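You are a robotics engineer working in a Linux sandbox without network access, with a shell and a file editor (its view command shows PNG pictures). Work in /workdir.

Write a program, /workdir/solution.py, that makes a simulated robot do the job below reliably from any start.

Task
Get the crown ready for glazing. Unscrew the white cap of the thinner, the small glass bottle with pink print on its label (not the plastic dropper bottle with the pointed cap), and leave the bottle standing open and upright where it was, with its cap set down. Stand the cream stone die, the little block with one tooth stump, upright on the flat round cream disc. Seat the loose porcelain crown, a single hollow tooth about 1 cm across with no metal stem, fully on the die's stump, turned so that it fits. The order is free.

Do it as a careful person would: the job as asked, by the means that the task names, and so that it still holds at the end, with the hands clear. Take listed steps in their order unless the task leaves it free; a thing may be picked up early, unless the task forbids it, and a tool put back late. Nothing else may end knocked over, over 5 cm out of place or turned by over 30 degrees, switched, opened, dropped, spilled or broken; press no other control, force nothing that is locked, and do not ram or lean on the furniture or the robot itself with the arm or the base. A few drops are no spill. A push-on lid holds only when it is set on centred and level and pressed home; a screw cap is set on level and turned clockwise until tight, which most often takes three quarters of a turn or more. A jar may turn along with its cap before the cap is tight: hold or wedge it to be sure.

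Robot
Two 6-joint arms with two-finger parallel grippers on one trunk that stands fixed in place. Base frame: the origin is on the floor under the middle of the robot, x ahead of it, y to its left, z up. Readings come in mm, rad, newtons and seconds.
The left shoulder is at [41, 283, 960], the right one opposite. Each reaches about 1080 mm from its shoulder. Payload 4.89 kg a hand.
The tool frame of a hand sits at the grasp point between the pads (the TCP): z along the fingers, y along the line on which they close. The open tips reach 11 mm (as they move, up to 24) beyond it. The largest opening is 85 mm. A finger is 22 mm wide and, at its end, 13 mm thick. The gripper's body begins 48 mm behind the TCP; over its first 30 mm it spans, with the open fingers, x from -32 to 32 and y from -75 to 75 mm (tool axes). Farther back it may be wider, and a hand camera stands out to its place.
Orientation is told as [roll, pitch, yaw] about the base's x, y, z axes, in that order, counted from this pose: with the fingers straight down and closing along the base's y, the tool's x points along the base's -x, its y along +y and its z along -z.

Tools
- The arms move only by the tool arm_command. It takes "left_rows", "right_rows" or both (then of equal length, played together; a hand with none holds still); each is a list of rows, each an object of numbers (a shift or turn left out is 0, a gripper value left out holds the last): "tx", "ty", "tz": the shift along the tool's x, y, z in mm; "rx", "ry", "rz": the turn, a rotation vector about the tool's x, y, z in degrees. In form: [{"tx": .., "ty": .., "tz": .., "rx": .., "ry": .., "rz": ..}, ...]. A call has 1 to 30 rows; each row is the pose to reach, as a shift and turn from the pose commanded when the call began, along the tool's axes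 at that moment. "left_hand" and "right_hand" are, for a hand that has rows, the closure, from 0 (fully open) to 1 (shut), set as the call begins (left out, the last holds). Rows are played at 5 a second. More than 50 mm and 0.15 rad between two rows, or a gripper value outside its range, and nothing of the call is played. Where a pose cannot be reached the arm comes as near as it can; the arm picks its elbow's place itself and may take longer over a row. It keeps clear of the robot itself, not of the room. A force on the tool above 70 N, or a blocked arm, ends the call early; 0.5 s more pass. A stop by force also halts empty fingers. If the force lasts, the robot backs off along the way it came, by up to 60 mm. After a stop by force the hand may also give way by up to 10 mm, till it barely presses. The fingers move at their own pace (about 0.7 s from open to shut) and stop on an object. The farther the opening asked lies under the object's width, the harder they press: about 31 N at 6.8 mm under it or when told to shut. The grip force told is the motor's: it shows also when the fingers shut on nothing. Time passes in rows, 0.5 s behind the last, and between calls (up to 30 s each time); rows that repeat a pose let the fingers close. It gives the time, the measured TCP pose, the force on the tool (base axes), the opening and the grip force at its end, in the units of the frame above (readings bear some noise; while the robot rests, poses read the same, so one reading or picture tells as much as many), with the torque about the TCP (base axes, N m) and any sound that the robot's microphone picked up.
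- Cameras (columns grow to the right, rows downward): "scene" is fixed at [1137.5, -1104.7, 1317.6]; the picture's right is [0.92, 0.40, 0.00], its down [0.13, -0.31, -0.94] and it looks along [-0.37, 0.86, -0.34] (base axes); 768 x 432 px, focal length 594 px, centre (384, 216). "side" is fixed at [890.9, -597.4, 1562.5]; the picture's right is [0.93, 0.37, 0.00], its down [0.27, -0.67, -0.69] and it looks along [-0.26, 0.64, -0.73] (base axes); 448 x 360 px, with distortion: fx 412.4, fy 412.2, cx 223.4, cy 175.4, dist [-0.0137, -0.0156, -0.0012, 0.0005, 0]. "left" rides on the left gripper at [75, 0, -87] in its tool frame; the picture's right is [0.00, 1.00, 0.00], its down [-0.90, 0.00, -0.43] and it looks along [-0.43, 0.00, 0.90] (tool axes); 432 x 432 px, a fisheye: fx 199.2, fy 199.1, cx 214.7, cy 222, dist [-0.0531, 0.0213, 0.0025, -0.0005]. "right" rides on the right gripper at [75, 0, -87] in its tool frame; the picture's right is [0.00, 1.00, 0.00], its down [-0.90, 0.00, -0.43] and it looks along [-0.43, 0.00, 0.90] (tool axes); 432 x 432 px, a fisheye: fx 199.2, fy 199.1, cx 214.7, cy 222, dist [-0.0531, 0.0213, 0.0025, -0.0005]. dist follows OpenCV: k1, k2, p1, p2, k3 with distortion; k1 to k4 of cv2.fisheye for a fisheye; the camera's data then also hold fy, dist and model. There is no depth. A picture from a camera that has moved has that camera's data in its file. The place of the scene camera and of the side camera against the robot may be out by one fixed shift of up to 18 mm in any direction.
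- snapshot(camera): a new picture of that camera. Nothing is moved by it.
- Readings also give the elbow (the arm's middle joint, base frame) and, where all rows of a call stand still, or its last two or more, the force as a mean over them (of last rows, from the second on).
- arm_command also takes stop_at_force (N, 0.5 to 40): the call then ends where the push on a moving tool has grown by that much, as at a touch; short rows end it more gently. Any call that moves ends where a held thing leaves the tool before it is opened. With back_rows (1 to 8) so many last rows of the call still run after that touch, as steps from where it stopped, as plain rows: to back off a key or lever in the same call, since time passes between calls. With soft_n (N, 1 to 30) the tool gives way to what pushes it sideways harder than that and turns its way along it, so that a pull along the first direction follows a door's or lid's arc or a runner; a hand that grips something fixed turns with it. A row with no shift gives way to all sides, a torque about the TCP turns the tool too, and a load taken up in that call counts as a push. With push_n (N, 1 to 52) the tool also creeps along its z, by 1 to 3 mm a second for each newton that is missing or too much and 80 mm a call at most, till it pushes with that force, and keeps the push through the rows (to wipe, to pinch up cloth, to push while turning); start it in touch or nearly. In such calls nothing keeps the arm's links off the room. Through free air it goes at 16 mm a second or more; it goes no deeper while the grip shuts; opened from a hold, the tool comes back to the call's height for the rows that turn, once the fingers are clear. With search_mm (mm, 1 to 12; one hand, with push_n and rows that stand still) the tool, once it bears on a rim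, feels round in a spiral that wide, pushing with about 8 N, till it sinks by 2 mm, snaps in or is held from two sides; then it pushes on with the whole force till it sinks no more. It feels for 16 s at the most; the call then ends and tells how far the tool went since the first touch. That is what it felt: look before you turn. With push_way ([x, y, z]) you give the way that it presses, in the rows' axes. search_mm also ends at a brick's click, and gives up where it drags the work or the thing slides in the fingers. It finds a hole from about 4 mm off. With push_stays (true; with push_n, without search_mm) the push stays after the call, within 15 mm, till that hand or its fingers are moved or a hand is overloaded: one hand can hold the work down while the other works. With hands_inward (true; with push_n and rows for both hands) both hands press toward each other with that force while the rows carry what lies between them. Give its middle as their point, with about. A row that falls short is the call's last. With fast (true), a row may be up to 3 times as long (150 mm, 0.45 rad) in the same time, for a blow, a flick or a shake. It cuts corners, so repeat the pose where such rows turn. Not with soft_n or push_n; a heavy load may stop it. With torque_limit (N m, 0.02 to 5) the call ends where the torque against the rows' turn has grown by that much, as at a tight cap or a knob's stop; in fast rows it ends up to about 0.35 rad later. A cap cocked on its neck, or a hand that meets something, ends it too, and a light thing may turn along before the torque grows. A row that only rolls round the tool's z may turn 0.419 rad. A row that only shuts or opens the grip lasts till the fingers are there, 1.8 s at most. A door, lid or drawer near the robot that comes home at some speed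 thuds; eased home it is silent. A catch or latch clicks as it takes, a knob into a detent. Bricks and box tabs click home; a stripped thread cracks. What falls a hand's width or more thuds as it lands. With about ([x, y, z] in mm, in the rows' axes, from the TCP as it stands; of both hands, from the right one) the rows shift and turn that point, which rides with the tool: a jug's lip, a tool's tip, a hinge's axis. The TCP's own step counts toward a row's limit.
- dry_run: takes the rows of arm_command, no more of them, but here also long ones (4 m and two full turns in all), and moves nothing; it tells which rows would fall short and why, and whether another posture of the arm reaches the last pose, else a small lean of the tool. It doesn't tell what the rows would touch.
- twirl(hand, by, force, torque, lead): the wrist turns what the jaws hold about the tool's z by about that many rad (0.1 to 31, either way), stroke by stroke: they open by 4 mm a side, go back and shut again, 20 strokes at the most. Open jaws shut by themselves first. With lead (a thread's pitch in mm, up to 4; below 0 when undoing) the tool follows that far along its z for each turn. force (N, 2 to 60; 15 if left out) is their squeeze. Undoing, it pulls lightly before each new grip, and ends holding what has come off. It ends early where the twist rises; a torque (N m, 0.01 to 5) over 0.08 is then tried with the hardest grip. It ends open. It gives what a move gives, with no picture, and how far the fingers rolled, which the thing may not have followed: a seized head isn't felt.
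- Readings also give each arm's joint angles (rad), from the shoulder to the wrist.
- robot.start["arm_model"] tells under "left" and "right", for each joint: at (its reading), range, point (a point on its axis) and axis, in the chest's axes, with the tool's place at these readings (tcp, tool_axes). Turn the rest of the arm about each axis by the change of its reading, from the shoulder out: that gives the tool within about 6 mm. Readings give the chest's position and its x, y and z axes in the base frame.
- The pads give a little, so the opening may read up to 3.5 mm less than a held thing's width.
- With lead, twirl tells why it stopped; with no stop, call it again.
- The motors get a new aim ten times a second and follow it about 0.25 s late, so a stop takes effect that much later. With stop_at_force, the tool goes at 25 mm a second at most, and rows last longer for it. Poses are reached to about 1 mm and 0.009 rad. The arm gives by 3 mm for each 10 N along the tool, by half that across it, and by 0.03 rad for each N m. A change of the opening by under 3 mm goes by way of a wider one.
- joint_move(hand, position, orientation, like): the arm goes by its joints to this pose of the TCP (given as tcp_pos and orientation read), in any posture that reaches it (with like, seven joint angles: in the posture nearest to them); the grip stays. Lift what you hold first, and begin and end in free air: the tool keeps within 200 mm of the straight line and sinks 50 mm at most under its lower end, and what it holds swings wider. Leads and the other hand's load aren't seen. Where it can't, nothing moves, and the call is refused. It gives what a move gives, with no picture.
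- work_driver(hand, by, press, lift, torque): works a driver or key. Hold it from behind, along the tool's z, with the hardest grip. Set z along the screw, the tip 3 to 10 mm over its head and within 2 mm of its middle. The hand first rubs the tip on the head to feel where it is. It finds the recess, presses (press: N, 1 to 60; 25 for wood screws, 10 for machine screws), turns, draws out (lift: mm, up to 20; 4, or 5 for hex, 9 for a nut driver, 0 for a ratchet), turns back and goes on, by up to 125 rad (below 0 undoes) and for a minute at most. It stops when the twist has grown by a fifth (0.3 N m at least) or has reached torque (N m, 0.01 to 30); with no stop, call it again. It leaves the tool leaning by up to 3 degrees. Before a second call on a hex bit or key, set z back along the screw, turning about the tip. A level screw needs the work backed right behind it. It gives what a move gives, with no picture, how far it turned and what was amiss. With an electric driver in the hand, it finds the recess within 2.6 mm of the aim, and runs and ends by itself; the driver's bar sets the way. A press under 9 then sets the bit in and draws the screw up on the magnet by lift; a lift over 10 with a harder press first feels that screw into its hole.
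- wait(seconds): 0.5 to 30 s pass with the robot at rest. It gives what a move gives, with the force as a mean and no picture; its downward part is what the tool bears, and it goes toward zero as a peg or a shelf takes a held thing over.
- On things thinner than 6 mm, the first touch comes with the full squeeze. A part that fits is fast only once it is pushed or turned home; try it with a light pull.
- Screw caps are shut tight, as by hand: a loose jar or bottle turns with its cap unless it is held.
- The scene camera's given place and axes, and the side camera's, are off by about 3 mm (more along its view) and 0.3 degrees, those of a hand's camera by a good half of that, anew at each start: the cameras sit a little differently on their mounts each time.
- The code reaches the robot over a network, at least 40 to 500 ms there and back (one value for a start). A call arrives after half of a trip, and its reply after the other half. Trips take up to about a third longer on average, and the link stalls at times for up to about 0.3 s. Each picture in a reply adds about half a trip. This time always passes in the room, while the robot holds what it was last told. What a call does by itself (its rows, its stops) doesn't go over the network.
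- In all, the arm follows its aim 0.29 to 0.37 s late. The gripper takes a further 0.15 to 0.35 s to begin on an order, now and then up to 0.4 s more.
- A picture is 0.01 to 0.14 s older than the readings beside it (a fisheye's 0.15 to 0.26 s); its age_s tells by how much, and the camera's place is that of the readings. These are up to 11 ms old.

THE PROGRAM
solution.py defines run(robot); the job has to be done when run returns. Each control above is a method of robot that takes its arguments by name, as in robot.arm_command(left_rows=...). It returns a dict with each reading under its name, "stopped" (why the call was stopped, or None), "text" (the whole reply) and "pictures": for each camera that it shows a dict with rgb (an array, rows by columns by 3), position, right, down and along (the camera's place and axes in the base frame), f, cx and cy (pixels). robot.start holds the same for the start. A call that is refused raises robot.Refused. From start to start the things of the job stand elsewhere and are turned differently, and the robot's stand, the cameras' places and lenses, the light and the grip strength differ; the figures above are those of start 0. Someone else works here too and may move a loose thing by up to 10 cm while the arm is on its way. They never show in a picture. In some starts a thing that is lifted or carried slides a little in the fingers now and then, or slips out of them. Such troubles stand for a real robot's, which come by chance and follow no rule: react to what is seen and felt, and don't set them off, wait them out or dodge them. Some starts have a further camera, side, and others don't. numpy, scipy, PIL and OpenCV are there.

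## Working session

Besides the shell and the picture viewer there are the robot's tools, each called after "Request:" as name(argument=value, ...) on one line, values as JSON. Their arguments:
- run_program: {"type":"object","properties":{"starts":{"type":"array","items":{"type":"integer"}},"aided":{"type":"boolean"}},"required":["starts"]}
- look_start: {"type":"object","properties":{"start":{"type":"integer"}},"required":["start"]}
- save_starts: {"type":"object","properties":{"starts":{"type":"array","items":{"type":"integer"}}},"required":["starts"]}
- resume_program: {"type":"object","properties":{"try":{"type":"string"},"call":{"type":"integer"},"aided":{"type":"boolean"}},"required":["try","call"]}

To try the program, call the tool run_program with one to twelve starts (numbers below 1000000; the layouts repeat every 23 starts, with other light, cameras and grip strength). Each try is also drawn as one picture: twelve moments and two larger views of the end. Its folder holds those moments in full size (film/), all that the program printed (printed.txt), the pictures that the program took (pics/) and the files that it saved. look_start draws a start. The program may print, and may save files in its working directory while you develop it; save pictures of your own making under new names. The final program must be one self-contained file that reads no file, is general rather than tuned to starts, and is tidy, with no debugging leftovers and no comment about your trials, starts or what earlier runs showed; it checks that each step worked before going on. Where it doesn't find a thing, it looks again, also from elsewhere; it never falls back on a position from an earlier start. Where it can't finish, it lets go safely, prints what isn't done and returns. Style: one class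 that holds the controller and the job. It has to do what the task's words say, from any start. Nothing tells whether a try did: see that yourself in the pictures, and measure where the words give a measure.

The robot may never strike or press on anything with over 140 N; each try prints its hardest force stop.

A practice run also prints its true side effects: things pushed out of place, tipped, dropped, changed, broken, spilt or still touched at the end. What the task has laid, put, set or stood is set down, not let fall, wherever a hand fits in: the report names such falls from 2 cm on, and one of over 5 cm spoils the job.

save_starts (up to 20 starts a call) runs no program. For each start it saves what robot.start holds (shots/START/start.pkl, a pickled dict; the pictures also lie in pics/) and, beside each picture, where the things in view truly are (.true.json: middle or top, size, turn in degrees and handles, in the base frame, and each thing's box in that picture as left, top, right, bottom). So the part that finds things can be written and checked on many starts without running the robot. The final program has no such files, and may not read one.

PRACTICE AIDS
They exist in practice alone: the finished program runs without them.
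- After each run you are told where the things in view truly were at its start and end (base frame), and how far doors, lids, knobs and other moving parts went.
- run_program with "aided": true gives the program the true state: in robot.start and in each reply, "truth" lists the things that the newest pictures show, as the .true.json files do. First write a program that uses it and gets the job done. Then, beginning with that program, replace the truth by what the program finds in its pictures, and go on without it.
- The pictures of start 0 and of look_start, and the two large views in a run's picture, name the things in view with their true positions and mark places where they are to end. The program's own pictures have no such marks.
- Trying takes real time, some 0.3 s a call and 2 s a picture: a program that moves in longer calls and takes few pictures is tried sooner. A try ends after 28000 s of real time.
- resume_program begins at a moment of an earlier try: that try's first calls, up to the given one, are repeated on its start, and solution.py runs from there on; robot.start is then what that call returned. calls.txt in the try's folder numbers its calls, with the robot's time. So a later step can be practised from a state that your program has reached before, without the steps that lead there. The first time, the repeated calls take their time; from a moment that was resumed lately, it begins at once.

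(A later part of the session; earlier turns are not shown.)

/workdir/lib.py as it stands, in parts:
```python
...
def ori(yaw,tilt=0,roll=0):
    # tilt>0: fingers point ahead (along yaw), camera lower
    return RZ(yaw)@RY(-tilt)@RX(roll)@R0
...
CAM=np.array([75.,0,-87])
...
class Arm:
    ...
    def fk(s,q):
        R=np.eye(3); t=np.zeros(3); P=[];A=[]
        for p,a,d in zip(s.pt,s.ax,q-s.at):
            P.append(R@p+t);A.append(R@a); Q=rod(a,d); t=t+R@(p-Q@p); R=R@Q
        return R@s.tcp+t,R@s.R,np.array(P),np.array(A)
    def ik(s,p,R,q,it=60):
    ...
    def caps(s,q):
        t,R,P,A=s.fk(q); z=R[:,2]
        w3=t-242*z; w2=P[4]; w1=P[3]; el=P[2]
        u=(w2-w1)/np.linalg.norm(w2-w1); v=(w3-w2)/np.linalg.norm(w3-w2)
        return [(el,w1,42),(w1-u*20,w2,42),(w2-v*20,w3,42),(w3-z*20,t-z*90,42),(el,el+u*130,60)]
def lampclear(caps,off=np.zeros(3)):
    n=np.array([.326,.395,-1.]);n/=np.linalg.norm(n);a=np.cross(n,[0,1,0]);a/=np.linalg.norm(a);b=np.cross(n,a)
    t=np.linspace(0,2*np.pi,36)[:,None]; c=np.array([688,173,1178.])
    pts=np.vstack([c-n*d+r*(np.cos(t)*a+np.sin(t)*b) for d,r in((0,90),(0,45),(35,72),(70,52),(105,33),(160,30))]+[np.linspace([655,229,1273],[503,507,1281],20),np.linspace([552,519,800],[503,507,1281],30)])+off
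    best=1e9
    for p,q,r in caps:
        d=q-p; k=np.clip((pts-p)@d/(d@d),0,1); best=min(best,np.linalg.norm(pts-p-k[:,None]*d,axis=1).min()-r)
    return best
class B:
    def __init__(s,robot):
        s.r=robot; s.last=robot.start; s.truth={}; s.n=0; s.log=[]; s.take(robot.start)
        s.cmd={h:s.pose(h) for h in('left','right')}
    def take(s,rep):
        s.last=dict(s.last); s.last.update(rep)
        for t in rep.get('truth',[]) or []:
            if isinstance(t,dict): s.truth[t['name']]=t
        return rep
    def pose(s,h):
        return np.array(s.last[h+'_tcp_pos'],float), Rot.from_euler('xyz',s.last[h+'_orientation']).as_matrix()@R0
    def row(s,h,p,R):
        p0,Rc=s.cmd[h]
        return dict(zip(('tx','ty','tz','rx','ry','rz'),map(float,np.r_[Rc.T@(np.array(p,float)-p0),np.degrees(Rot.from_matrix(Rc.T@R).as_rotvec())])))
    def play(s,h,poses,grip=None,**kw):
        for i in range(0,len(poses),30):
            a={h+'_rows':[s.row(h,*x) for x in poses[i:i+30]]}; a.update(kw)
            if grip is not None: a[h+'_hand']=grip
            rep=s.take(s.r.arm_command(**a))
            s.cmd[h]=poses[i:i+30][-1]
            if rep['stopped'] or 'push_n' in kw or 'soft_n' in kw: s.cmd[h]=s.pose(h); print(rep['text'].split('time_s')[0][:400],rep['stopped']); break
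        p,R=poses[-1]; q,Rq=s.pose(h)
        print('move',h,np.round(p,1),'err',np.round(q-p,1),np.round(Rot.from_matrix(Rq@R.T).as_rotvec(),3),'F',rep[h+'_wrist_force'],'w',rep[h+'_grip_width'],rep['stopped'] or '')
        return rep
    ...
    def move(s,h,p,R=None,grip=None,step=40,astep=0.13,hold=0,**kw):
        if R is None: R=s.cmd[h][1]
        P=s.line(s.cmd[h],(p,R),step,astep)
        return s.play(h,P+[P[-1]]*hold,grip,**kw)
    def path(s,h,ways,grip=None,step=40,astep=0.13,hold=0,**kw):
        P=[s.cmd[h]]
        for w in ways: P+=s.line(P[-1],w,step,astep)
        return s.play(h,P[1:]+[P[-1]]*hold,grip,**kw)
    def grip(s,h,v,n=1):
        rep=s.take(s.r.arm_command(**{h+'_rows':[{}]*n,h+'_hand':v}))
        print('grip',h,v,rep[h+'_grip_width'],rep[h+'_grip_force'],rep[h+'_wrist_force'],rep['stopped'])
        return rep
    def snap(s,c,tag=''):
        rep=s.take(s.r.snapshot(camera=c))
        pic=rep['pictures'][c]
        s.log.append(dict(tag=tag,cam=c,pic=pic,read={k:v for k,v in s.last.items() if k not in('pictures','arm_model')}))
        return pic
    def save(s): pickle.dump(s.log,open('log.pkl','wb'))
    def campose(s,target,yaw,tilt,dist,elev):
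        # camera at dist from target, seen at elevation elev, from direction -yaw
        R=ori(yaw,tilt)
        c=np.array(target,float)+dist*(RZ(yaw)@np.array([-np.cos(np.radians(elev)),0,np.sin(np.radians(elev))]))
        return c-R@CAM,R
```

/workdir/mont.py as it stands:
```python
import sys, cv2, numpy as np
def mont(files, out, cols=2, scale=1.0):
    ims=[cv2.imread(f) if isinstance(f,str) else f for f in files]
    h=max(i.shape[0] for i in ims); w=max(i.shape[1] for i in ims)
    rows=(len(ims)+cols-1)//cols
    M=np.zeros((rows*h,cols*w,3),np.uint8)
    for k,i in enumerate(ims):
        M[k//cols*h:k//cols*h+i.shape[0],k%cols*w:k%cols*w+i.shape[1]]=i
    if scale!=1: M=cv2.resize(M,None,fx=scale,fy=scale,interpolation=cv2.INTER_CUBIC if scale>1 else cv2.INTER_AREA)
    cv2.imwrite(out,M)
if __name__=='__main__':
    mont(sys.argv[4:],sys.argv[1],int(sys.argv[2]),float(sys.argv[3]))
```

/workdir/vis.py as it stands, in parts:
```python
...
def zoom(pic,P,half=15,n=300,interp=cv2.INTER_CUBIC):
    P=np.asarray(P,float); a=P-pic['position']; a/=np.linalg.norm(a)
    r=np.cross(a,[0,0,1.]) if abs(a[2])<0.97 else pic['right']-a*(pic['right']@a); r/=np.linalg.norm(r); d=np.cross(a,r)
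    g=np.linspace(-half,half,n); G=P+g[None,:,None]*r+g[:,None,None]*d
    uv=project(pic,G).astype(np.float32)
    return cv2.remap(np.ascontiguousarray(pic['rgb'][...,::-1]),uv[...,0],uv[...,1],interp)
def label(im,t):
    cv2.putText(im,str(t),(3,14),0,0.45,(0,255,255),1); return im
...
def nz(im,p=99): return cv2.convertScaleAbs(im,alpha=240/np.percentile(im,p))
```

View /workdir/v/a.png

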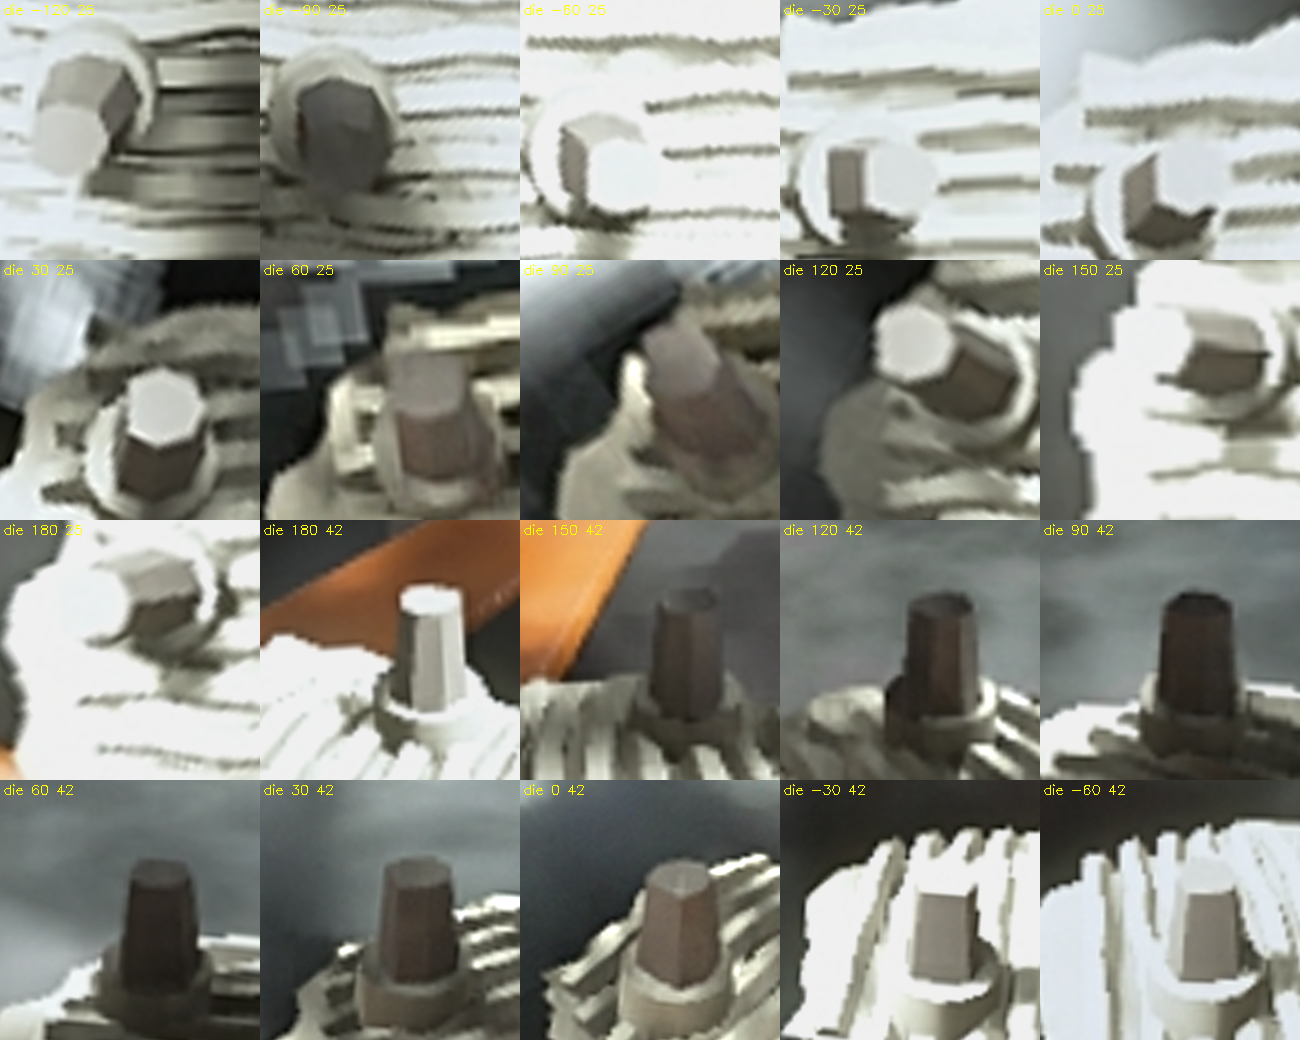

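```bash
cd /workdir; python3 - <<'E'
s=open('lib.py').read()
s=s.replace("""            a={h+'_rows':[s.row(h,*x) for x in poses[i:i+30]]}; a.update(kw)
""","""            a={h+'_rows':[s.row(h,*x) for x in poses[i:i+30]]}
            if s.dry and len(poses)>2:
                d=s.r.dry_run(**a)
                if s.dry==1: print('DRY',{k:v for k,v in d.items() if k!='pictures'}); s.dry=2
                if 'short' in d['text'] and 'no row' not in d['text'].lower(): print('DRY',d['text'][:600])
            a.update(kw)
""")
s=s.replace("""        return rep
    def line(""","""        if not rep['stopped'] and 'push_n' not in kw and (np.linalg.norm(q-p)>6 or np.linalg.norm(Rot.from_matrix(Rq@R.T).as_rotvec())>0.04):
            print('SHORT',rep['text']); s.cmd[h]=s.pose(h); raise Short()
        return rep
    def line(""")
s=s.replace("class B:","class Short(Exception): pass\nclass B:\n    dry=0")
open('lib.py','w').write(s)
E
cat > e3.py <<'E'
def run(robot):
    b=B(robot); h='right'; b.dry=1
    try:
        b.move('left',[400,250,1020],ori(0))
        b.path(h,[([520,-150,900],ori(0)),([640,20,830],ori(0))])
        b.snap(h,'over')
        key='porcelain crown'
        for k,(tilt,dist,elev,yaws) in enumerate(((25,72,80,range(-105,181,30)),(45,60,38,range(165,-16,-30)))):
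            for j,yaw in enumerate(yaws):
                t=np.array(b.truth[key]['centre'])
                p,R=b.campose(t,yaw,tilt,dist,elev)
                if j==0 and k==0:
                    b.path(h,[([p[0],p[1],830],R),(p,R)])
                else: b.move(h,p,R)
                b.snap(h,f'crown {yaw} {tilt}')
        t=np.array(b.truth[key]['centre'])
        b.path(h,[([t[0],t[1],820],ori(45))])
        # finger reach against opening
        for g in (0,0.5,0.75,0.88):
            b.move(h,[t[0]-40,t[1]-20,795],ori(45),grip=g,hold=4)
            b.move(h,[t[0]-40,t[1]-20,760],step=2,stop_at_force=3)
            print('touch',g,b.last['right_grip_width'],b.last['right_tcp_pos'],b.last['right_wrist_force'])
            b.move(h,[t[0]-40,t[1]-20,800])
        b.move(h,[t[0],t[1],805],ori(45),grip=0.7,hold=2)
        b.snap(h,'pre')
        b.move(h,[t[0],t[1],786],step=8,stop_at_force=5,hold=1)
        b.snap(h,'pre2')
        b.grip(h,1-7/85,4)
        b.snap(h,'held')
        b.move(h,[t[0],t[1],820],step=10)
        b.snap(h,'held up')
        C=np.array([450,-50,950.])
        Rr=ori(70,80); 
        b.path(h,[([560,-30,830],ori(45)),([480,-80,900],ori(60,40)),(C-Rr[:,2]*25,Rr)],step=25,astep=0.1)
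        b.snap(h,'held up2')
        Rl=ori(70,-70)
        for dist,dx in ((90,0),(55,0),(40,0),(40,15),(40,-15)):
            p=C+Rr[:,2]*dist+Rl[:,1]*dx-Rl@CAM
            if dist==90: b.path('left',[([430,200,980],ori(70,-30)),(p,Rl)])
            else: b.move('left',p,Rl,stop_at_force=10)
            b.snap('left',f'under {dist} {dx}')
        b.snap('scene');b.snap('side')
    except Short: pass
    finally:
        b.save()
E
cat lib.py e3.py > solution.py
```

```text
(no output)
```

Request:
run_program(starts=[14], aided=true)

```text
start 14: the program ran to its end; ended at 98 s after 105 calls; force stops 0; side effects: crown tipped; crown is still touched; picture: runs/006_start14/film.png
truly, at the start (base frame, mm): thinner bottle middle [849.0, -28.0, 792.0], turned -45.0 degrees; stone die middle [635.0, -7.0, 773.0], turned -32.0 degrees; flat firing disc middle [730.0, -107.0, 764.0], turned -14.0 degrees; lamp head middle [695.0, 186.0, 1257.0], turned to -0.0 degrees (shut 0.0, open 35.0); syringe cap middle [636.0, 303.0, 767.0], turned 137.0 degrees; glaze syringe middle [673.0, 268.0, 767.0], turned 137.0 degrees; porcelain crown middle [700.0, 106.0, 765.0], turned -45.0 degrees; ceramic-tipped tweezers leaf middle [688.0, 281.0, 767.0], turned to 4.5 degrees (shut 0.0, open 4.0); ceramic-tipped tweezers middle [694.0, 280.0, 761.0], turned -45.0 degrees; syringe plunger middle [730.0, 214.0, 767.0], slid to -0.0 (shut 0.0, open 45.0); shade tab middle [634.0, 382.0, 767.0], turned 5.0 degrees; shade tab middle [784.0, 152.0, 762.0], turned 46.0 degrees; shade tab middle [643.0, 384.0, 767.0], turned 5.0 degrees; shade tab middle [653.0, 386.0, 767.0], turned 5.0 degrees; shade tab middle [662.0, 384.0, 767.0], turned 5.0 degrees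; shade guide middle [706.0, 367.0, 766.0], turned 5.0 degrees
truly, at the end (base frame, mm): thinner bottle middle [849.0, -28.0, 792.0], turned -45.0 degrees; stone die middle [635.0, -7.0, 773.0], turned -32.0 degrees; flat firing disc middle [730.0, -107.0, 764.0], turned -14.0 degrees; porcelain crown middle [450.0, -54.0, 951.0], turned -20.0 degrees; lid middle [849.0, -28.0, 820.0], turned -45.0 degrees; shade tab middle [784.0, 152.0, 762.0], turned 46.0 degrees; syringe plunger middle [730.0, 214.0, 767.0], slid to -0.0 (shut 0.0, open 45.0); glaze syringe middle [673.0, 268.0, 767.0], turned 137.0 degrees; syringe cap middle [636.0, 303.0, 767.0], turned 137.0 degrees; ceramic-tipped tweezers leaf middle [688.0, 281.0, 767.0], turned to 4.5 degrees (shut 0.0, open 4.0); ceramic-tipped tweezers middle [694.0, 280.0, 761.0], turned -45.0 degrees; shade tab middle [866.0, 73.0, 762.0], turned 33.0 degrees
truly, parts that move: lamp head turns from 0 (shut) to 35 (open) degrees: -0 at the start, -0 to -0 on the way, -0 at the end; ceramic-tipped tweezers leaf turns from 0 (shut) to 4 (open) degrees: 4.5 at the start, 4.5 to 4.5 on the way, 4.5 at the end; syringe plunger slides from 0 (shut) to 45 (open) mm: -0 at the start, -0 to -0 on the way, -0 at the end; lower lamp arm turns from 0 (shut) to 25 (open) degrees: -0 at the start, -0 to -0 on the way, -0 at the end; upper lamp arm turns from 0 (shut) to 45 (open) degrees: -0 at the start, -0 to -0 on the way, -0 at the end
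ed pose now lies on the row's line, as far along as the tool got
touch 0.5 43.0 [660.2, 85.9, 782.2] [0.8, 0.1, 1.0]
move right [660.  86. 800.] err [-0.2  1.   0.1] [-0.001 -0.001 -0.001] F [-0.4, 0.3, 0.0] w 43.0 
move right [660.  86. 795.] err [-0.3  1.  -0.2] [ 0.005 -0.005 -0.003] F [-0.3, -0.8, 0.4] w 21.2 
 stopped in row 8 (right hand): the force on the tool changed by as much as was asked; the commanded pose now lies on the row's line, as far along as the tool got
move right [660.  86. 760.] err [-0.6 -0.4 24.1] [ 0.005 -0.005 -0.003] F [0.6, 0.0, 0.4] w 21.2 stopped in row 8 (right hand): the force on the tool changed by as much as was asked; the commanded pose now lies on the row's line, as far along as the tool got
touch 0.75 21.2 [659.4, 85.6, 784.1] [0.6, 0.0, 0.4]
move right [660.  86. 800.] err [-0.3  0.8 -0.8] [0. 0. 0.] F [-0.6, 0.4, -0.3] w 21.2 
move right [660.  86. 795.] err [-0.3  1.  -0.5] [-0.006 -0.001 -0.003] F [0.6, 1.3, 0.3] w 9.5 
 stopped in row 7 (right hand): the force on the tool changed by as much as was asked; the commanded pose now lies on the row's line, as far along as the tool got
move right [660.  86. 760.] err [ 0.3 -0.1 24.4] [-0.005 -0.001 -0.003] F [0.2, 0.1, 0.3] w 9.5 stopped in row 7 (right hand): the force on the tool changed by as much as was asked; the commanded pose now lies on the row's line, as far along as the tool got
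touch 0.88 9.5 [660.3, 85.9, 784.4] [0.2, 0.1, 0.3]
move right [660.  86. 800.] err [-0.2 -0.3  0.6] [-0.001 -0.001  0.   ] F [-0.5, 1.6, 0.0] w 9.5 
move right [700. 106. 805.] err [-0.1 -0.7 -0.4] [0.002 0.002 0.007] F [-0.3, 0.9, 0.3] w 25.4 
move right [700. 106. 786.] err [-0.6  0.3 -0.5] [0.002 0.002 0.007] F [-0.5, 0.3, -0.2] w 25.4 
grip right 0.9176470588235294 10.2 27.8 [-0.4, -0.2, -0.9] None
move right [700. 106. 820.] err [0.3 0.2 0.1] [0.004 0.001 0.007] F [0.5, 0.9, -0.3] w 10.2 
move right [441.6 -73.1 954.3] err [ 1.  -0.5 -0.2] [-0.001  0.     0.003] F [0.3, -0.2, 0.6] w 10.2 
move left [461.1 -19.4 834.1] err [0.6 1.8 1.1] [ 0.002  0.002 -0.001] F [-0.4, 0.2, -0.4] w 85.3 
move left [449.3 -51.8 840.2] err [-0.1  0.6  1.1] [ 0.001 -0.002  0.002] F [-0.2, 0.9, 0.1] w 85.3 
move left [444.3 -65.7 842.8] err [-0.2  0.5  0.8] [ 0.001 -0.002 -0.001] F [-0.3, -0.3, 0.0] w 85.3 
move left [430.2 -60.6 842.8] err [0.  0.7 0.6] [ 0.001 -0.002  0.001] F [0.2, 0.2, 1.0] w 85.3 
move left [458.4 -70.8 842.8] err [-0.7  0.8  0.4] [ 0.001 -0.002 -0.001] F [-0.3, 0.0, -0.2] w 85.3
```

```bash
cd /workdir; grep -E "DRY|touch|SHORT" runs/006_start14/printed.txt | cut -c1-500 | head; python3 -c "
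from vis import *
L=pickle.load(open('runs/006_start14/log.pkl','rb'))
mont([label(nz(zoom(l['pic'],[700,106,765],10,230)),l['tag']) for l in L if l['tag'].startswith('crown')],'v/a.png',6)
U=[l for l in L if l['tag'].startswith('under')]
H=[l for l in L if l['tag'][:3] in ('pre','hel')]
mont([label(nz(zoom(l['pic'],[451,-51,950.5],10,300)),l['tag']) for l in U]+[label(cv2.resize(l['pic']['rgb'][200:300,165:265,::-1],(300,300),interpolation=cv2.INTER_CUBIC),l['tag']) for l in H],'v/b.png',5)
for l in H+U[:1]: print(l['tag'],l['read']['right_tcp_pos'],[t for t in l['read']['truth'] if 'crown' in t['name']])
"
```

```text
DRY {'stopped': None, 'text': 'every row is in reach', 'every row is in reach': '', 'truth': [{'name': 'thinner bottle', 'centre': [849.0, -28.0, 792.0], 'size': [25.0, 25.0, 64.0], 'yaw': -45.0, 'tilt': 0, 'foot_top_z': [760.0, 824.0]}, {'name': 'stone die', 'centre': [635.0, -7.0, 773.0], 'size': [43.0, 38.0, 25.0], 'yaw': -32.0, 'tilt': 0, 'foot_top_z': [760.0, 785.0]}, {'name': 'flat firing disc', 'centre': [730.0, -107.0, 764.0], 'size': [56.0, 56.0, 8.0], 'yaw': -14.0, 'tilt': 0, 'foot_top
touch 0 85.0 [660.2, 85.9, 771.0] [-0.8, 0.1, 0.2]
touch 0.5 43.0 [660.2, 85.9, 782.2] [0.8, 0.1, 1.0]
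touch 0.75 21.2 [659.4, 85.6, 784.1] [0.6, 0.0, 0.4]
touch 0.88 9.5 [660.3, 85.9, 784.4] [0.2, 0.1, 0.3]
pre [699.9, 105.3, 804.6] [{'name': 'porcelain crown', 'centre': [700.0, 106.0, 765.0], 'size': [10.0, 10.0, 10.0], 'yaw': -45.0, 'tilt': 0, 'foot_top_z': [760.0, 770.0]}]
pre2 [699.4, 106.3, 785.5] [{'name': 'porcelain crown', 'centre': [700.0, 106.0, 765.0], 'size': [10.0, 10.0, 10.0], 'yaw': -45.0, 'tilt': 0, 'foot_top_z': [760.0, 770.0]}]
held [699.4, 106.2, 785.6] [{'name': 'porcelain crown', 'centre': [699.0, 106.0, 765.0], 'size': [10.0, 10.0, 10.0], 'yaw': -45.0, 'tilt': 0, 'foot_top_z': [760.0, 770.0]}]
held up [700.3, 106.2, 820.1] [{'name': 'porcelain crown', 'centre': [700.0, 107.0, 800.0], 'size': [10.0, 10.0, 10.0], 'yaw': -45.0, 'tilt': 0, 'foot_top_z': [795.0, 805.0]}]
held up2 [442.6, -73.6, 954.1] [{'name': 'porcelain crown', 'centre': [449.0, -55.0, 951.0], 'size': [10.0, 10.0, 10.0], 'yaw': -20.0, 'tilt': 80, 'foot_top_z': [945.0, 957.0]}]
under 90 0 [442.7, -73.7, 954.0] [{'name': 'porcelain crown', 'centre': [450.0, -54.0, 951.0], 'size': [10.0, 10.0, 10.0], 'yaw': -20.0, 'tilt': 80, 'foot_top_z': [945.0, 957.0]}]
```

View /workdir/v/a.png

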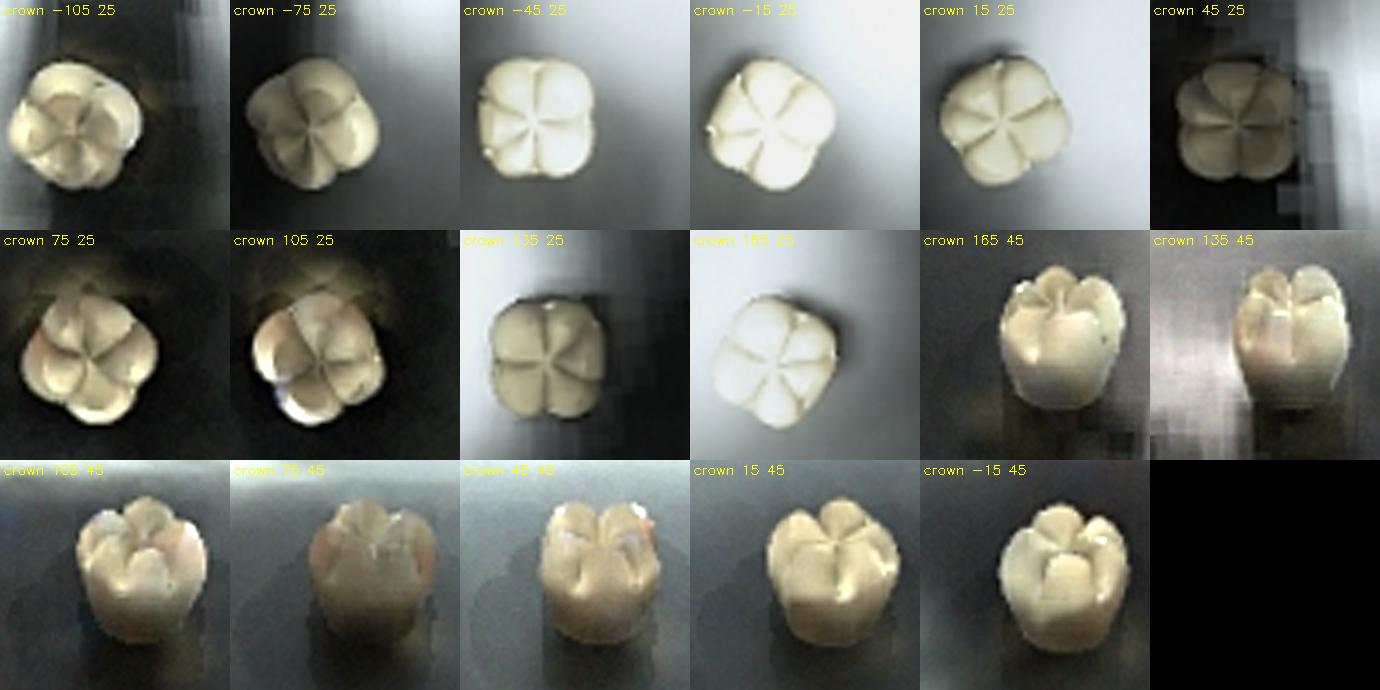

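View /workdir/v/b.png

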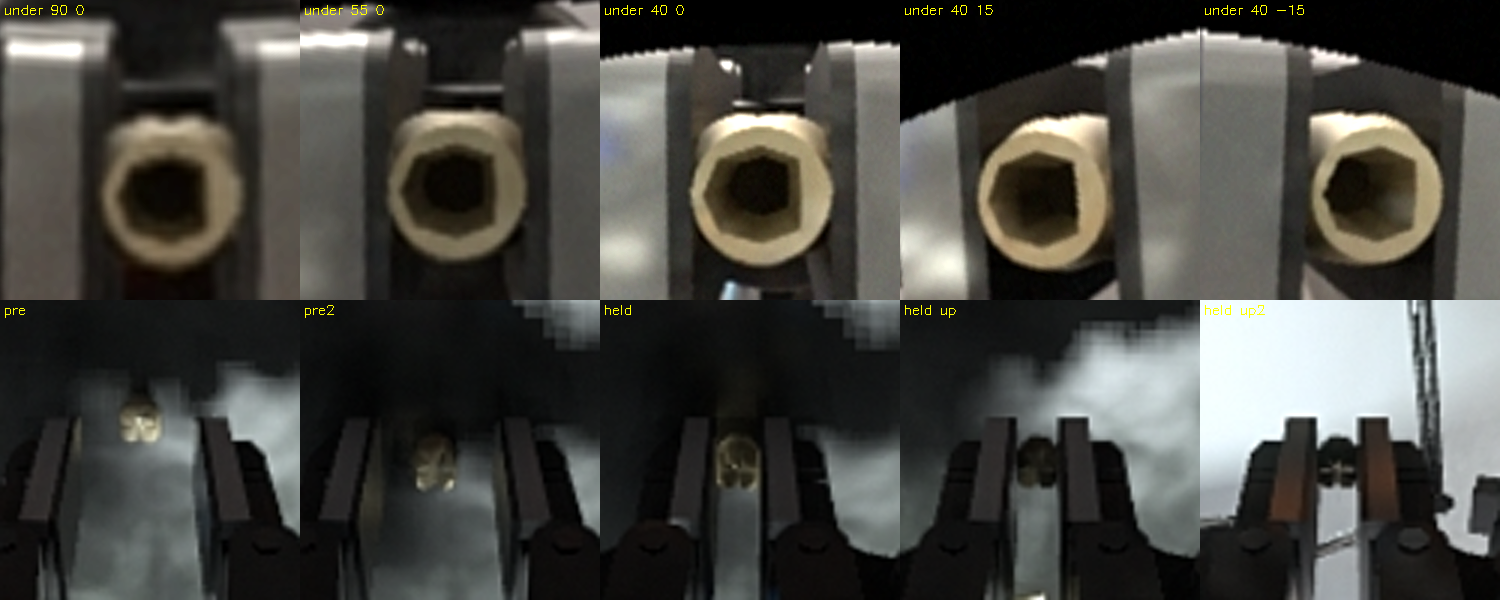

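```bash
cd /workdir; cat > kin1.py <<'E'
exec(open('lib.py').read())
st=pickle.load(open('shots/0/start.pkl','rb'))
AL=Arm(st,'left');AR=Arm(st,'right')
def follow(A,p,R):
    q=A.at.copy(); a=A.fk(q)[:2]; ok=0
    for P in B.line(None,a,(p,R),80,0.3): q,e=A.ik(*P,q,it=8)
    return A.ik(p,R,q)
def low(c,off):
    out=1e9
    for p,q,r in c:
        for k in np.linspace(0,1,5):
            x=p+(q-p)*k
            if (x-off)[0]+(x-off)[1]+r*1.41>490: out=min(out,x[2]-r-760)
    return out
for bot in ([813,-63],[884,-64],[884,7],[849,42],[778,-28]):
    off=np.r_[np.array(bot)-[813,-63],0]
    print('bottle',bot)
    for name,A,yaws in (('L',AL,(0,-20,-40,-60,-80,-100)),('R',AR,(20,45,70,90,110))):
        for tilt in (50,60,70):
            out=[]
            for yaw in yaws:
                R=ori(yaw,tilt); p=np.r_[bot,783]-R[:,2]*12
                q,e=follow(A,p,R); c=A.caps(q)
                out.append(f"{yaw}:e{e:.0f} lo{low(c[:3],off):.0f} la{lampclear(c,off):.0f} q5={np.degrees(q[4]):.0f}")
            print('  hold',name,tilt,' | '.join(out))
    for name,A,y0 in (('L',AL,-35),('R',AR,30)):
        for tilt in (0,10,20):
            out=[]
            for dy in (-45,0,45):
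                R=ori(y0+dy,tilt); p=np.r_[bot,818]-R[:,2]*15
                q,e=follow(A,p,R); c=A.caps(q)
                out.append(f"{dy}:e{e:.0f} la{lampclear(c,off):.0f} q3={np.degrees(q[2]):.0f}")
            print('  top',name,tilt,' | '.join(out))
E
python3 kin1.py
```

```text
bottle [813, -63]
  hold L 50 0:e0 lo58 la122 q5=113 | -20:e0 lo53 la117 q5=94 | -40:e0 lo55 la118 q5=75 | -60:e0 lo67 la121 q5=57 | -80:e0 lo95 la118 q5=45 | -100:e0 lo141 la108 q5=40
  hold L 60 0:e0 lo9 la143 q5=117 | -20:e0 lo4 la134 q5=95 | -40:e0 lo6 la135 q5=72 | -60:e0 lo16 la136 q5=51 | -80:e0 lo46 la124 q5=36 | -100:e0 lo108 la117 q5=30
  hold L 70 0:e0 lo-42 la154 q5=120 | -20:e0 lo-45 la138 q5=95 | -40:e0 lo-44 la134 q5=70 | -60:e0 lo-38 la126 q5=46 | -80:e0 lo-12 la114 q5=27 | -100:e0 lo68 la108 q5=20
  hold R 50 20:e0 lo98 la254 q5=86 | 45:e0 lo124 la308 q5=62 | 70:e0 lo119 la339 q5=45 | 90:e0 lo139 la353 q5=40 | 110:e0 lo144 la341 q5=43
  hold R 60 20:e0 lo56 la290 q5=85 | 45:e0 lo108 la336 q5=57 | 70:e0 lo92 la359 q5=36 | 90:e0 lo107 la370 q5=30 | 110:e0 lo108 la368 q5=35
  hold R 70 20:e0 lo40 la323 q5=85 | 45:e0 lo1000000000 la351 q5=53 | 70:e0 lo68 la375 q5=28 | 90:e0 lo68 la386 q5=20 | 110:e0 lo68 la371 q5=28
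  top L 0 -45:e0 la9 q3=28 | 0:e0 la9 q3=28 | 45:e0 la9 q3=28
  top L 10 -45:e0 la8 q3=43 | 0:e0 la5 q3=48 | 45:e0 la4 q3=44
  top L 20 -45:e0 la23 q3=53 | 0:e0 la23 q3=61 | 45:e0 la20 q3=54
  top R 0 -45:e0 la148 q3=53 | 0:e0 la148 q3=53 | 45:e0 la148 q3=53
  top R 10 -45:e0 la121 q3=63 | 0:e0 la155 q3=66 | 45:e0 la185 q3=62
  top R 20 -45:e0 la105 q3=71 | 0:e0 la172 q3=76 | 45:e0 la224 q3=69
bottle [884, -64]
  hold L 50 0:e0 lo57 la159 q5=111 | -20:e0 lo52 la154 q5=92 | -40:e0 lo55 la139 q5=73 | -60:e0 lo68 la145 q5=56 | -80:e0 lo97 la153 q5=44 | -100:e0 lo143 la153 q5=40
  hold L 60 0:e0 lo8 la187 q5=115 | -20:e0 lo4 la178 q5=93 | -40:e0 lo6 la176 q5=70 | -60:e0 lo17 la170 q5=50 | -80:e0 lo48 la146 q5=35 | -100:e0 lo108 la139 q5=30
  hold L 70 0:e0 lo-43 la216 q5=118 | -20:e0 lo-45 la200 q5=93 | -40:e0 lo-44 la198 q5=68 | -60:e0 lo-37 la162 q5=45 | -80:e0 lo-10 la136 q5=27 | -100:e0 lo68 la129 q5=20
  hold R 50 20:e0 lo98 la254 q5=85 | 45:e0 lo124 la308 q5=62 | 70:e0 lo119 la339 q5=45 | 90:e0 lo140 la353 q5=40 | 110:e0 lo144 la340 q5=43
  hold R 60 20:e0 lo56 la290 q5=84 | 45:e0 lo108 la336 q5=57 | 70:e0 lo92 la359 q5=36 | 90:e0 lo108 la370 q5=30 | 110:e0 lo108 la369 q5=35
  hold R 70 20:e0 lo40 la323 q5=83 | 45:e0 lo1000000000 la357 q5=52 | 70:e0 lo68 la375 q5=28 | 90:e0 lo68 la387 q5=20 | 110:e194 lo10 la414 q5=28
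  top L 0 -45:e312 la235 q3=2 | 0:e313 la235 q3=2 | 45:e261 la234 q3=2
  top L 10 -45:e11 la149 q3=2 | 0:e0 la43 q3=17 | 45:e26 la102 q3=2
  top L 20 -45:e0 la57 q3=26 | 0:e0 la48 q3=41 | 45:e0 la48 q3=31
  top R 0 -45:e0 la148 q3=26 | 0:e0 la148 q3=26 | 45:e0 la148 q3=26
  top R 10 -45:e0 la121 q3=43 | 0:e0 la155 q3=47 | 45:e0 la185 q3=40
  top R 20 -45:e0 la105 q3=54 | 0:e0 la172 q3=60 | 45:e0 la224 q3=50
bottle [884, 7]
  hold L 50 0:e0 lo56 la151 q5=107 | -20:e0 lo52 la145 q5=88 | -40:e0 lo57 la139 q5=69 | -60:e0 lo73 la140 q5=53 | -80:e0 lo106 la132 q5=43 | -100:e0 lo144 la124 q5=40
  hold L 60 0:e0 lo7 la175 q5=110 | -20:e0 lo4 la166 q5=88 | -40:e0 lo8 la164 q5=66 | -60:e0 lo21 la166 q5=46 | -80:e0 lo60 la161 q5=33 | -100:e0 lo108 la147 q5=31
  hold L 70 0:e0 lo-44 la195 q5=113 | -20:e0 lo-45 la181 q5=88 | -40:e0 lo-43 la177 q5=63 | -60:e0 lo-34 la171 q5=40 | -80:e0 lo4 la160 q5=24 | -100:e0 lo68 la156 q5=21
  hold R 50 20:e0 lo98 la254 q5=89 | 45:e0 lo123 la308 q5=66 | 70:e0 lo115 la339 q5=48 | 90:e0 lo130 la353 q5=40 | 110:e0 lo144 la352 q5=42
  hold R 60 20:e0 lo82 la290 q5=89 | 45:e0 lo108 la336 q5=61 | 70:e0 lo90 la359 q5=39 | 90:e0 lo95 la370 q5=30 | 110:e57 lo-50 la449 q5=33
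  hold R 70 20:e0 lo40 la323 q5=89 | 45:e0 lo1000000000 la357 q5=58 | 70:e0 lo68 la375 q5=32 | 90:e0 lo57 la387 q5=20 | 110:e134 lo-144 la504 q5=25
  top L 0 -45:e52 la89 q3=2 | 0:e82 la47 q3=2 | 45:e120 la20 q3=13
  top L 10 -45:e0 la22 q3=28 | 0:e0 la19 q3=37 | 45:e0 la21 q3=33
  top L 20 -45:e0 la32 q3=40 | 0:e0 la36 q3=53 | 45:e0 la40 q3=47
  top R 0 -45:e202 la171 q3=19 | 0:e143 la187 q3=2 | 45:e177 la142 q3=10
  top R 10 -45:e0 la121 q3=28 | 0:e0 la155 q3=35 | 45:e0 la185 q3=27
  top R 20 -45:e0 la105 q3=42 | 0:e0 la172 q3=51 | 45:e0 la225 q3=41
bottle [849, 42]
  hold L 50 0:e0 lo55 la132 q5=106 | -20:e0 lo52 la125 q5=87 | -40:e0 lo58 la122 q5=68 | -60:e0 lo75 la118 q5=52 | -80:e0 lo111 la107 q5=42 | -100:e0 lo144 la90 q5=40
  hold L 60 0:e0 lo6 la151 q5=109 | -20:e0 lo4 la140 q5=86 | -40:e0 lo8 la139 q5=64 | -60:e0 lo24 la139 q5=44 | -80:e0 lo67 la131 q5=32 | -100:e0 lo108 la111 q5=31
  hold L 70 0:e0 lo-44 la158 q5=111 | -20:e0 lo-45 la143 q5=86 | -40:e0 lo-42 la139 q5=60 | -60:e0 lo-32 la131 q5=38 | -80:e0 lo13 la127 q5=23 | -100:e0 lo68 la126 q5=22
  hold R 50 20:e0 lo98 la254 q5=92 | 45:e0 lo123 la308 q5=68 | 70:e0 lo113 la339 q5=49 | 90:e0 lo125 la353 q5=41 | 110:e0 lo144 la358 q5=41
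  hold R 60 20:e0 lo82 la290 q5=92 | 45:e0 lo108 la336 q5=64 | 70:e0 lo89 la359 q5=41 | 90:e0 lo88 la370 q5=31 | 110:e0 lo108 la376 q5=32
  hold R 70 20:e0 lo68 la323 q5=92 | 45:e0 lo1000000000 la357 q5=61 | 70:e0 lo68 la375 q5=34 | 90:e0 lo50 la387 q5=21 | 110:e0 lo68 la393 q5=24
  top L 0 -45:e0 la-6 q3=38 | 0:e0 la-6 q3=38 | 45:e0 la-6 q3=38
  top L 10 -45:e0 la-4 q3=48 | 0:e0 la1 q3=54 | 45:e0 la4 q3=52
  top L 20 -45:e0 la11 q3=56 | 0:e0 la23 q3=66 | 45:e0 la30 q3=62
  top R 0 -45:e0 la148 q3=12 | 0:e0 la148 q3=12 | 45:e0 la148 q3=12
  top R 10 -45:e0 la121 q3=35 | 0:e0 la155 q3=41 | 45:e0 la185 q3=35
  top R 20 -45:e0 la105 q3=46 | 0:e0 la172 q3=55 | 45:e0 la225 q3=47
bottle [778, -28]
  hold L 50 0:e0 lo58 la100 q5=112 | -20:e0 lo52 la94 q5=93 | -40:e0 lo55 la94 q5=73 | -60:e0 lo69 la96 q5=56 | -80:e0 lo99 la93 q5=44 | -100:e0 lo144 la78 q5=40
  hold L 60 0:e0 lo8 la116 q5=116 | -20:e0 lo4 la105 q5=93 | -40:e0 lo6 la105 q5=70 | -60:e0 lo18 la103 q5=49 | -80:e0 lo51 la99 q5=35 | -100:e0 lo108 la94 q5=30
  hold L 70 0:e0 lo-42 la116 q5=119 | -20:e0 lo-45 la99 q5=94 | -40:e0 lo-44 la94 q5=68 | -60:e0 lo-37 la85 q5=44 | -80:e0 lo-6 la79 q5=26 | -100:e0 lo68 la83 q5=20
  hold R 50 20:e0 lo98 la254 q5=89 | 45:e0 lo123 la308 q5=65 | 70:e0 lo116 la339 q5=47 | 90:e0 lo134 la353 q5=40 | 110:e0 lo144 la348 q5=42
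  hold R 60 20:e0 lo82 la290 q5=89 | 45:e0 lo108 la336 q5=60 | 70:e0 lo91 la359 q5=38 | 90:e0 lo100 la370 q5=30 | 110:e0 lo108 la376 q5=34
  hold R 70 20:e0 lo40 la323 q5=89 | 45:e0 lo1000000000 la351 q5=57 | 70:e0 lo68 la375 q5=30 | 90:e0 lo64 la387 q5=20 | 110:e0 lo68 la378 q5=26
  top L 0 -45:e0 la-24 q3=49 | 0:e0 la-24 q3=49 | 45:e0 la-24 q3=49
  top L 10 -45:e0 la-17 q3=58 | 0:e0 la-15 q3=63 | 45:e0 la-16 q3=59
  top L 20 -45:e0 la2 q3=66 | 0:e0 la8 q3=73 | 45:e0 la7 q3=68
  top R 0 -45:e0 la148 q3=58 | 0:e0 la148 q3=58 | 45:e0 la148 q3=58
  top R 10 -45:e0 la121 q3=67 | 0:e0 la155 q3=70 | 45:e0 la185 q3=66
  top R 20 -45:e0 la105 q3=74 | 0:e0 la172 q3=80 | 45:e0 la225 q3=74
```

```bash
cd /workdir; python3 - <<'E'
s=open('lib.py').read()
s=s.replace("""                if s.dry==1: print('DRY',{k:v for k,v in d.items() if k!='pictures'}); s.dry=2
                if 'short' in d['text'] and 'no row' not in d['text'].lower(): print('DRY',d['text'][:600])
""","""                if 'every row is in reach' not in d['text']: print('DRY',d['text'][:600])
""")
open('lib.py','w').write(s)
E
cat > e4.py <<'E'
def run(robot):
    b=B(robot); h='right'; b.dry=1
    try:
        b.move('left',[400,250,1020],ori(0))
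        b.path(h,[([560,-200,920],ori(0)),([720,-120,870],ori(30))])
        b.snap(h,'over')
        key='thinner bottle'
        for j,(yaw,tilt,dist,elev) in enumerate(((0,40,125,18),(45,40,125,18),(90,40,125,18))):
            t=np.array(b.truth[key]['centre']); t[2]=805
            p,R=b.campose(t,yaw,tilt,dist+20,elev)
            b.move(h,p,R)
            b.snap(h,f'bottle {yaw} {tilt}')
        t=np.array(b.truth[key]['centre'])
        b.path(h,[([t[0]-50,t[1]-120,900],ori(70,20))])
        R=ori(-75,50); g=np.array([t[0],t[1],778]); p=g-R[:,2]*16
        b.path('left',[([450,230,880],ori(-30,30)),([600,220,850],ori(-60,50)),(p-R[:,2]*70,R)],grip=0.45)
        b.snap('left','hold pre')
        b.move('left',p,R,step=10,stop_at_force=6)
        b.grip('left',1,5)
        b.snap('left','hold')
        b.snap('scene');b.snap('side')
        for tilt in (0,15,25):
            R=ori(70,tilt); g=np.array([t[0],t[1],824]); 
            b.move(h,g+[0,0,50]-R[:,2]*16,R,grip=0.62)
            for sgn in (1,-1):
                rows=[b.row(h,g-R[:,2]*16,R)]
                for k in range(1,11):
                    Rk=ori(70+sgn*12*k,tilt); rows.append(b.row(h,g-Rk[:,2]*16,Rk))
                print('scan',tilt,sgn,robot.dry_run(right_rows=rows)['text'][:700])
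        b.snap(h,'top')
        b.snap('scene');b.snap('side')
    except Short: pass
    finally:
        b.save()
E
cat lib.py e4.py > solution.py
```

```text
(no output)
```

Request:
run_program(starts=[14], aided=true)

```text
start 14: the program ran to its end; ended at 33 s after 39 calls; force stops 0; side effects: thinner is still touched; picture: runs/007_start14/film.png
truly, at the start (base frame, mm): thinner bottle middle [849.0, -28.0, 792.0], turned -45.0 degrees; stone die middle [635.0, -7.0, 773.0], turned -32.0 degrees; flat firing disc middle [730.0, -107.0, 764.0], turned -14.0 degrees; lamp head middle [695.0, 186.0, 1257.0], turned to -0.0 degrees (shut 0.0, open 35.0); syringe cap middle [636.0, 303.0, 767.0], turned 137.0 degrees; glaze syringe middle [673.0, 268.0, 767.0], turned 137.0 degrees; porcelain crown middle [700.0, 106.0, 765.0], turned -45.0 degrees; ceramic-tipped tweezers leaf middle [688.0, 281.0, 767.0], turned to 4.5 degrees (shut 0.0, open 4.0); ceramic-tipped tweezers middle [694.0, 280.0, 761.0], turned -45.0 degrees; syringe plunger middle [730.0, 214.0, 767.0], slid to -0.0 (shut 0.0, open 45.0); shade tab middle [634.0, 382.0, 767.0], turned 5.0 degrees; shade tab middle [784.0, 152.0, 762.0], turned 46.0 degrees; shade tab middle [643.0, 384.0, 767.0], turned 5.0 degrees; shade tab middle [653.0, 386.0, 767.0], turned 5.0 degrees; shade tab middle [662.0, 384.0, 767.0], turned 5.0 degrees; shade guide middle [706.0, 367.0, 766.0], turned 5.0 degrees
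truly, at the end (base frame, mm): thinner bottle middle [849.0, -28.0, 792.0], turned -45.0 degrees; stone die middle [635.0, -7.0, 773.0], turned -32.0 degrees; flat firing disc middle [730.0, -107.0, 764.0], turned -14.0 degrees; lid middle [849.0, -28.0, 821.0], turned -45.0 degrees; shade tab middle [866.0, 73.0, 762.0], turned 33.0 degrees; shade tab middle [876.0, 90.0, 762.0], turned 55.0 degrees; blue spatula middle [954.0, -15.0, 762.0], turned 132.0 degrees; paper tissue middle [981.0, 73.0, 768.0]; blue spatula middle [999.0, 73.0, 771.0], turned 71.0 degrees; shade tab middle [784.0, 152.0, 762.0], turned 46.0 degrees; paper tissue middle [1009.0, 79.0, 769.0]; glass slab middle [1004.0, 88.0, 763.0], turned -52.0 degrees; porcelain crown middle [700.0, 106.0, 765.0], turned -45.0 degrees; stain brush middle [887.0, 220.0, 783.0], turned 31.0 degrees; syringe plunger middle [730.0, 214.0, 767.0], slid to -0.0 (shut 0.0, open 45.0); locking tweezers leaf middle [1076.0, -132.0, 768.0], turned to 4.5 degrees (shut 0.0, open 4.0)
truly, parts that move: lamp head turns from 0 (shut) to 35 (open) degrees: -0 at the start, -0 to -0 on the way, -0 at the end; ceramic-tipped tweezers leaf turns from 0 (shut) to 4 (open) degrees: 4.5 at the start, 4.5 to 4.5 on the way, 4.5 at the end; syringe plunger slides from 0 (shut) to 45 (open) mm: -0 at the start, -0 to -0 on the way, -0 at the end; lower lamp arm turns from 0 (shut) to 25 (open) degrees: -0 at the start, -0 to -0 on the way, -0 at the end; locking tweezers leaf turns from 0 (shut) to 4 (open) degrees: 4.5 at the start, 4.5 to 4.5 on the way, 4.5 at the end
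move left [ 400.  250. 1020.] err [-1.   0.9 -1. ] [-0.004 -0.003 -0.   ] F [-0.8, -0.2, -0.4] w 85.3 
move right [ 720. -120.  870.] err [ 1.1 -0.4 -0.9] [0.    0.004 0.   ] F [-0.3, -0.1, -0.2] w 85.0 
move right [824.5 -28.  831.4] err [0.4 0.4 1.1] [-0.    -0.002 -0.002] F [-0.5, 0.3, -0.3] w 85.0 
move right [831.7 -45.3 831.4] err [ 0.  -0.4  0.1] [-0.001 -0.008 -0.   ] F [0.5, -0.1, 0.3] w 85.0 
move right [849.  -52.5 831.4] err [-1.2 -0.4  0.8] [-0.    -0.002  0.005] F [0.1, -0.5, -0.3] w 85.0 
move right [ 799. -148.  900.] err [-0.3 -0.1  1.5] [ 0.002 -0.001  0.001] F [0.2, 0.5, -0.1] w 85.0 
move left [831.9  35.6 833.3] err [-0.2  1.8  0.1] [ 0.004 -0.    -0.002] F [0.5, -0.5, -0.1] w 47.3 
move left [845.8 -16.2 788.3] err [-0.1  0.6  0.7] [ 0.002 -0.001  0.   ] F [0.4, -0.2, 0.2] w 47.3 
grip left 1 24.9 43.8 [-0.1, -0.1, -0.6] None
move right [849. -28. 890.] err [-1.1  1.4 -0.5] [-0.003 -0.001  0.001] F [-0.6, 0.0, 0.8] w 32.6 
scan 0 1 every row is in reach
scan 0 -1 every row is in reach
move right [847.6 -31.9 889.5] err [-0.8  0.7 -0.6] [-0.001  0.002  0.001] F [-0.2, 0.5, 0.3] w 32.6 
scan 15 1 right hand would fall short: row 8, 9, 10, 11 (row 8: joint 3 at its end (1 is at the shoulder); short by 2.0 mm and 0.105 rad; no clear posture reaches the last pose from here; it does with the tool turned by [0.419, -0.297, -0.087] rad about the base axes)
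scan 15 -1 every row is in reach
move right [846.7 -34.4 888.5] err [-0.6  0.3  0.7] [-0.001  0.002  0.001] F [0.1, 0.6, 0.0] w 32.6 
scan 25 1 right hand would fall short: row 7, 8, 9, 10, 11 (row 7: joint 3 at its end (1 is at the shoulder); short by 3.0 mm and 0.157 rad; no clear posture reaches the last pose from here)
scan 25 -1 every row is in reach
```

```bash
cd /workdir; python3 -c "
from vis import *
L=pickle.load(open('runs/007_start14/log.pkl','rb'))
A=[label(nz(zoom(l['pic'],[849,-28,795],45,360)),l['tag']) for l in L[:5]]
A+=[label(nz(zoom(l['pic'],[849,-28,820],110,360)),l['tag']+l['cam']) for l in L[-2:]]
A+=[label(cv2.resize(L[5]['pic']['rgb'][...,::-1],(360,360)),'hold')]
mont(A,'v/a.png',4)
print([t for l in L for t in l['read']['truth'] if t['name']=='lid'][:1])
"
```

```text
[{'name': 'lid', 'centre': [849.0, -28.0, 820.0], 'size': [19.0, 19.0, 14.0], 'yaw': -45.0, 'tilt': 0, 'foot_top_z': [813.0, 827.0]}]
```

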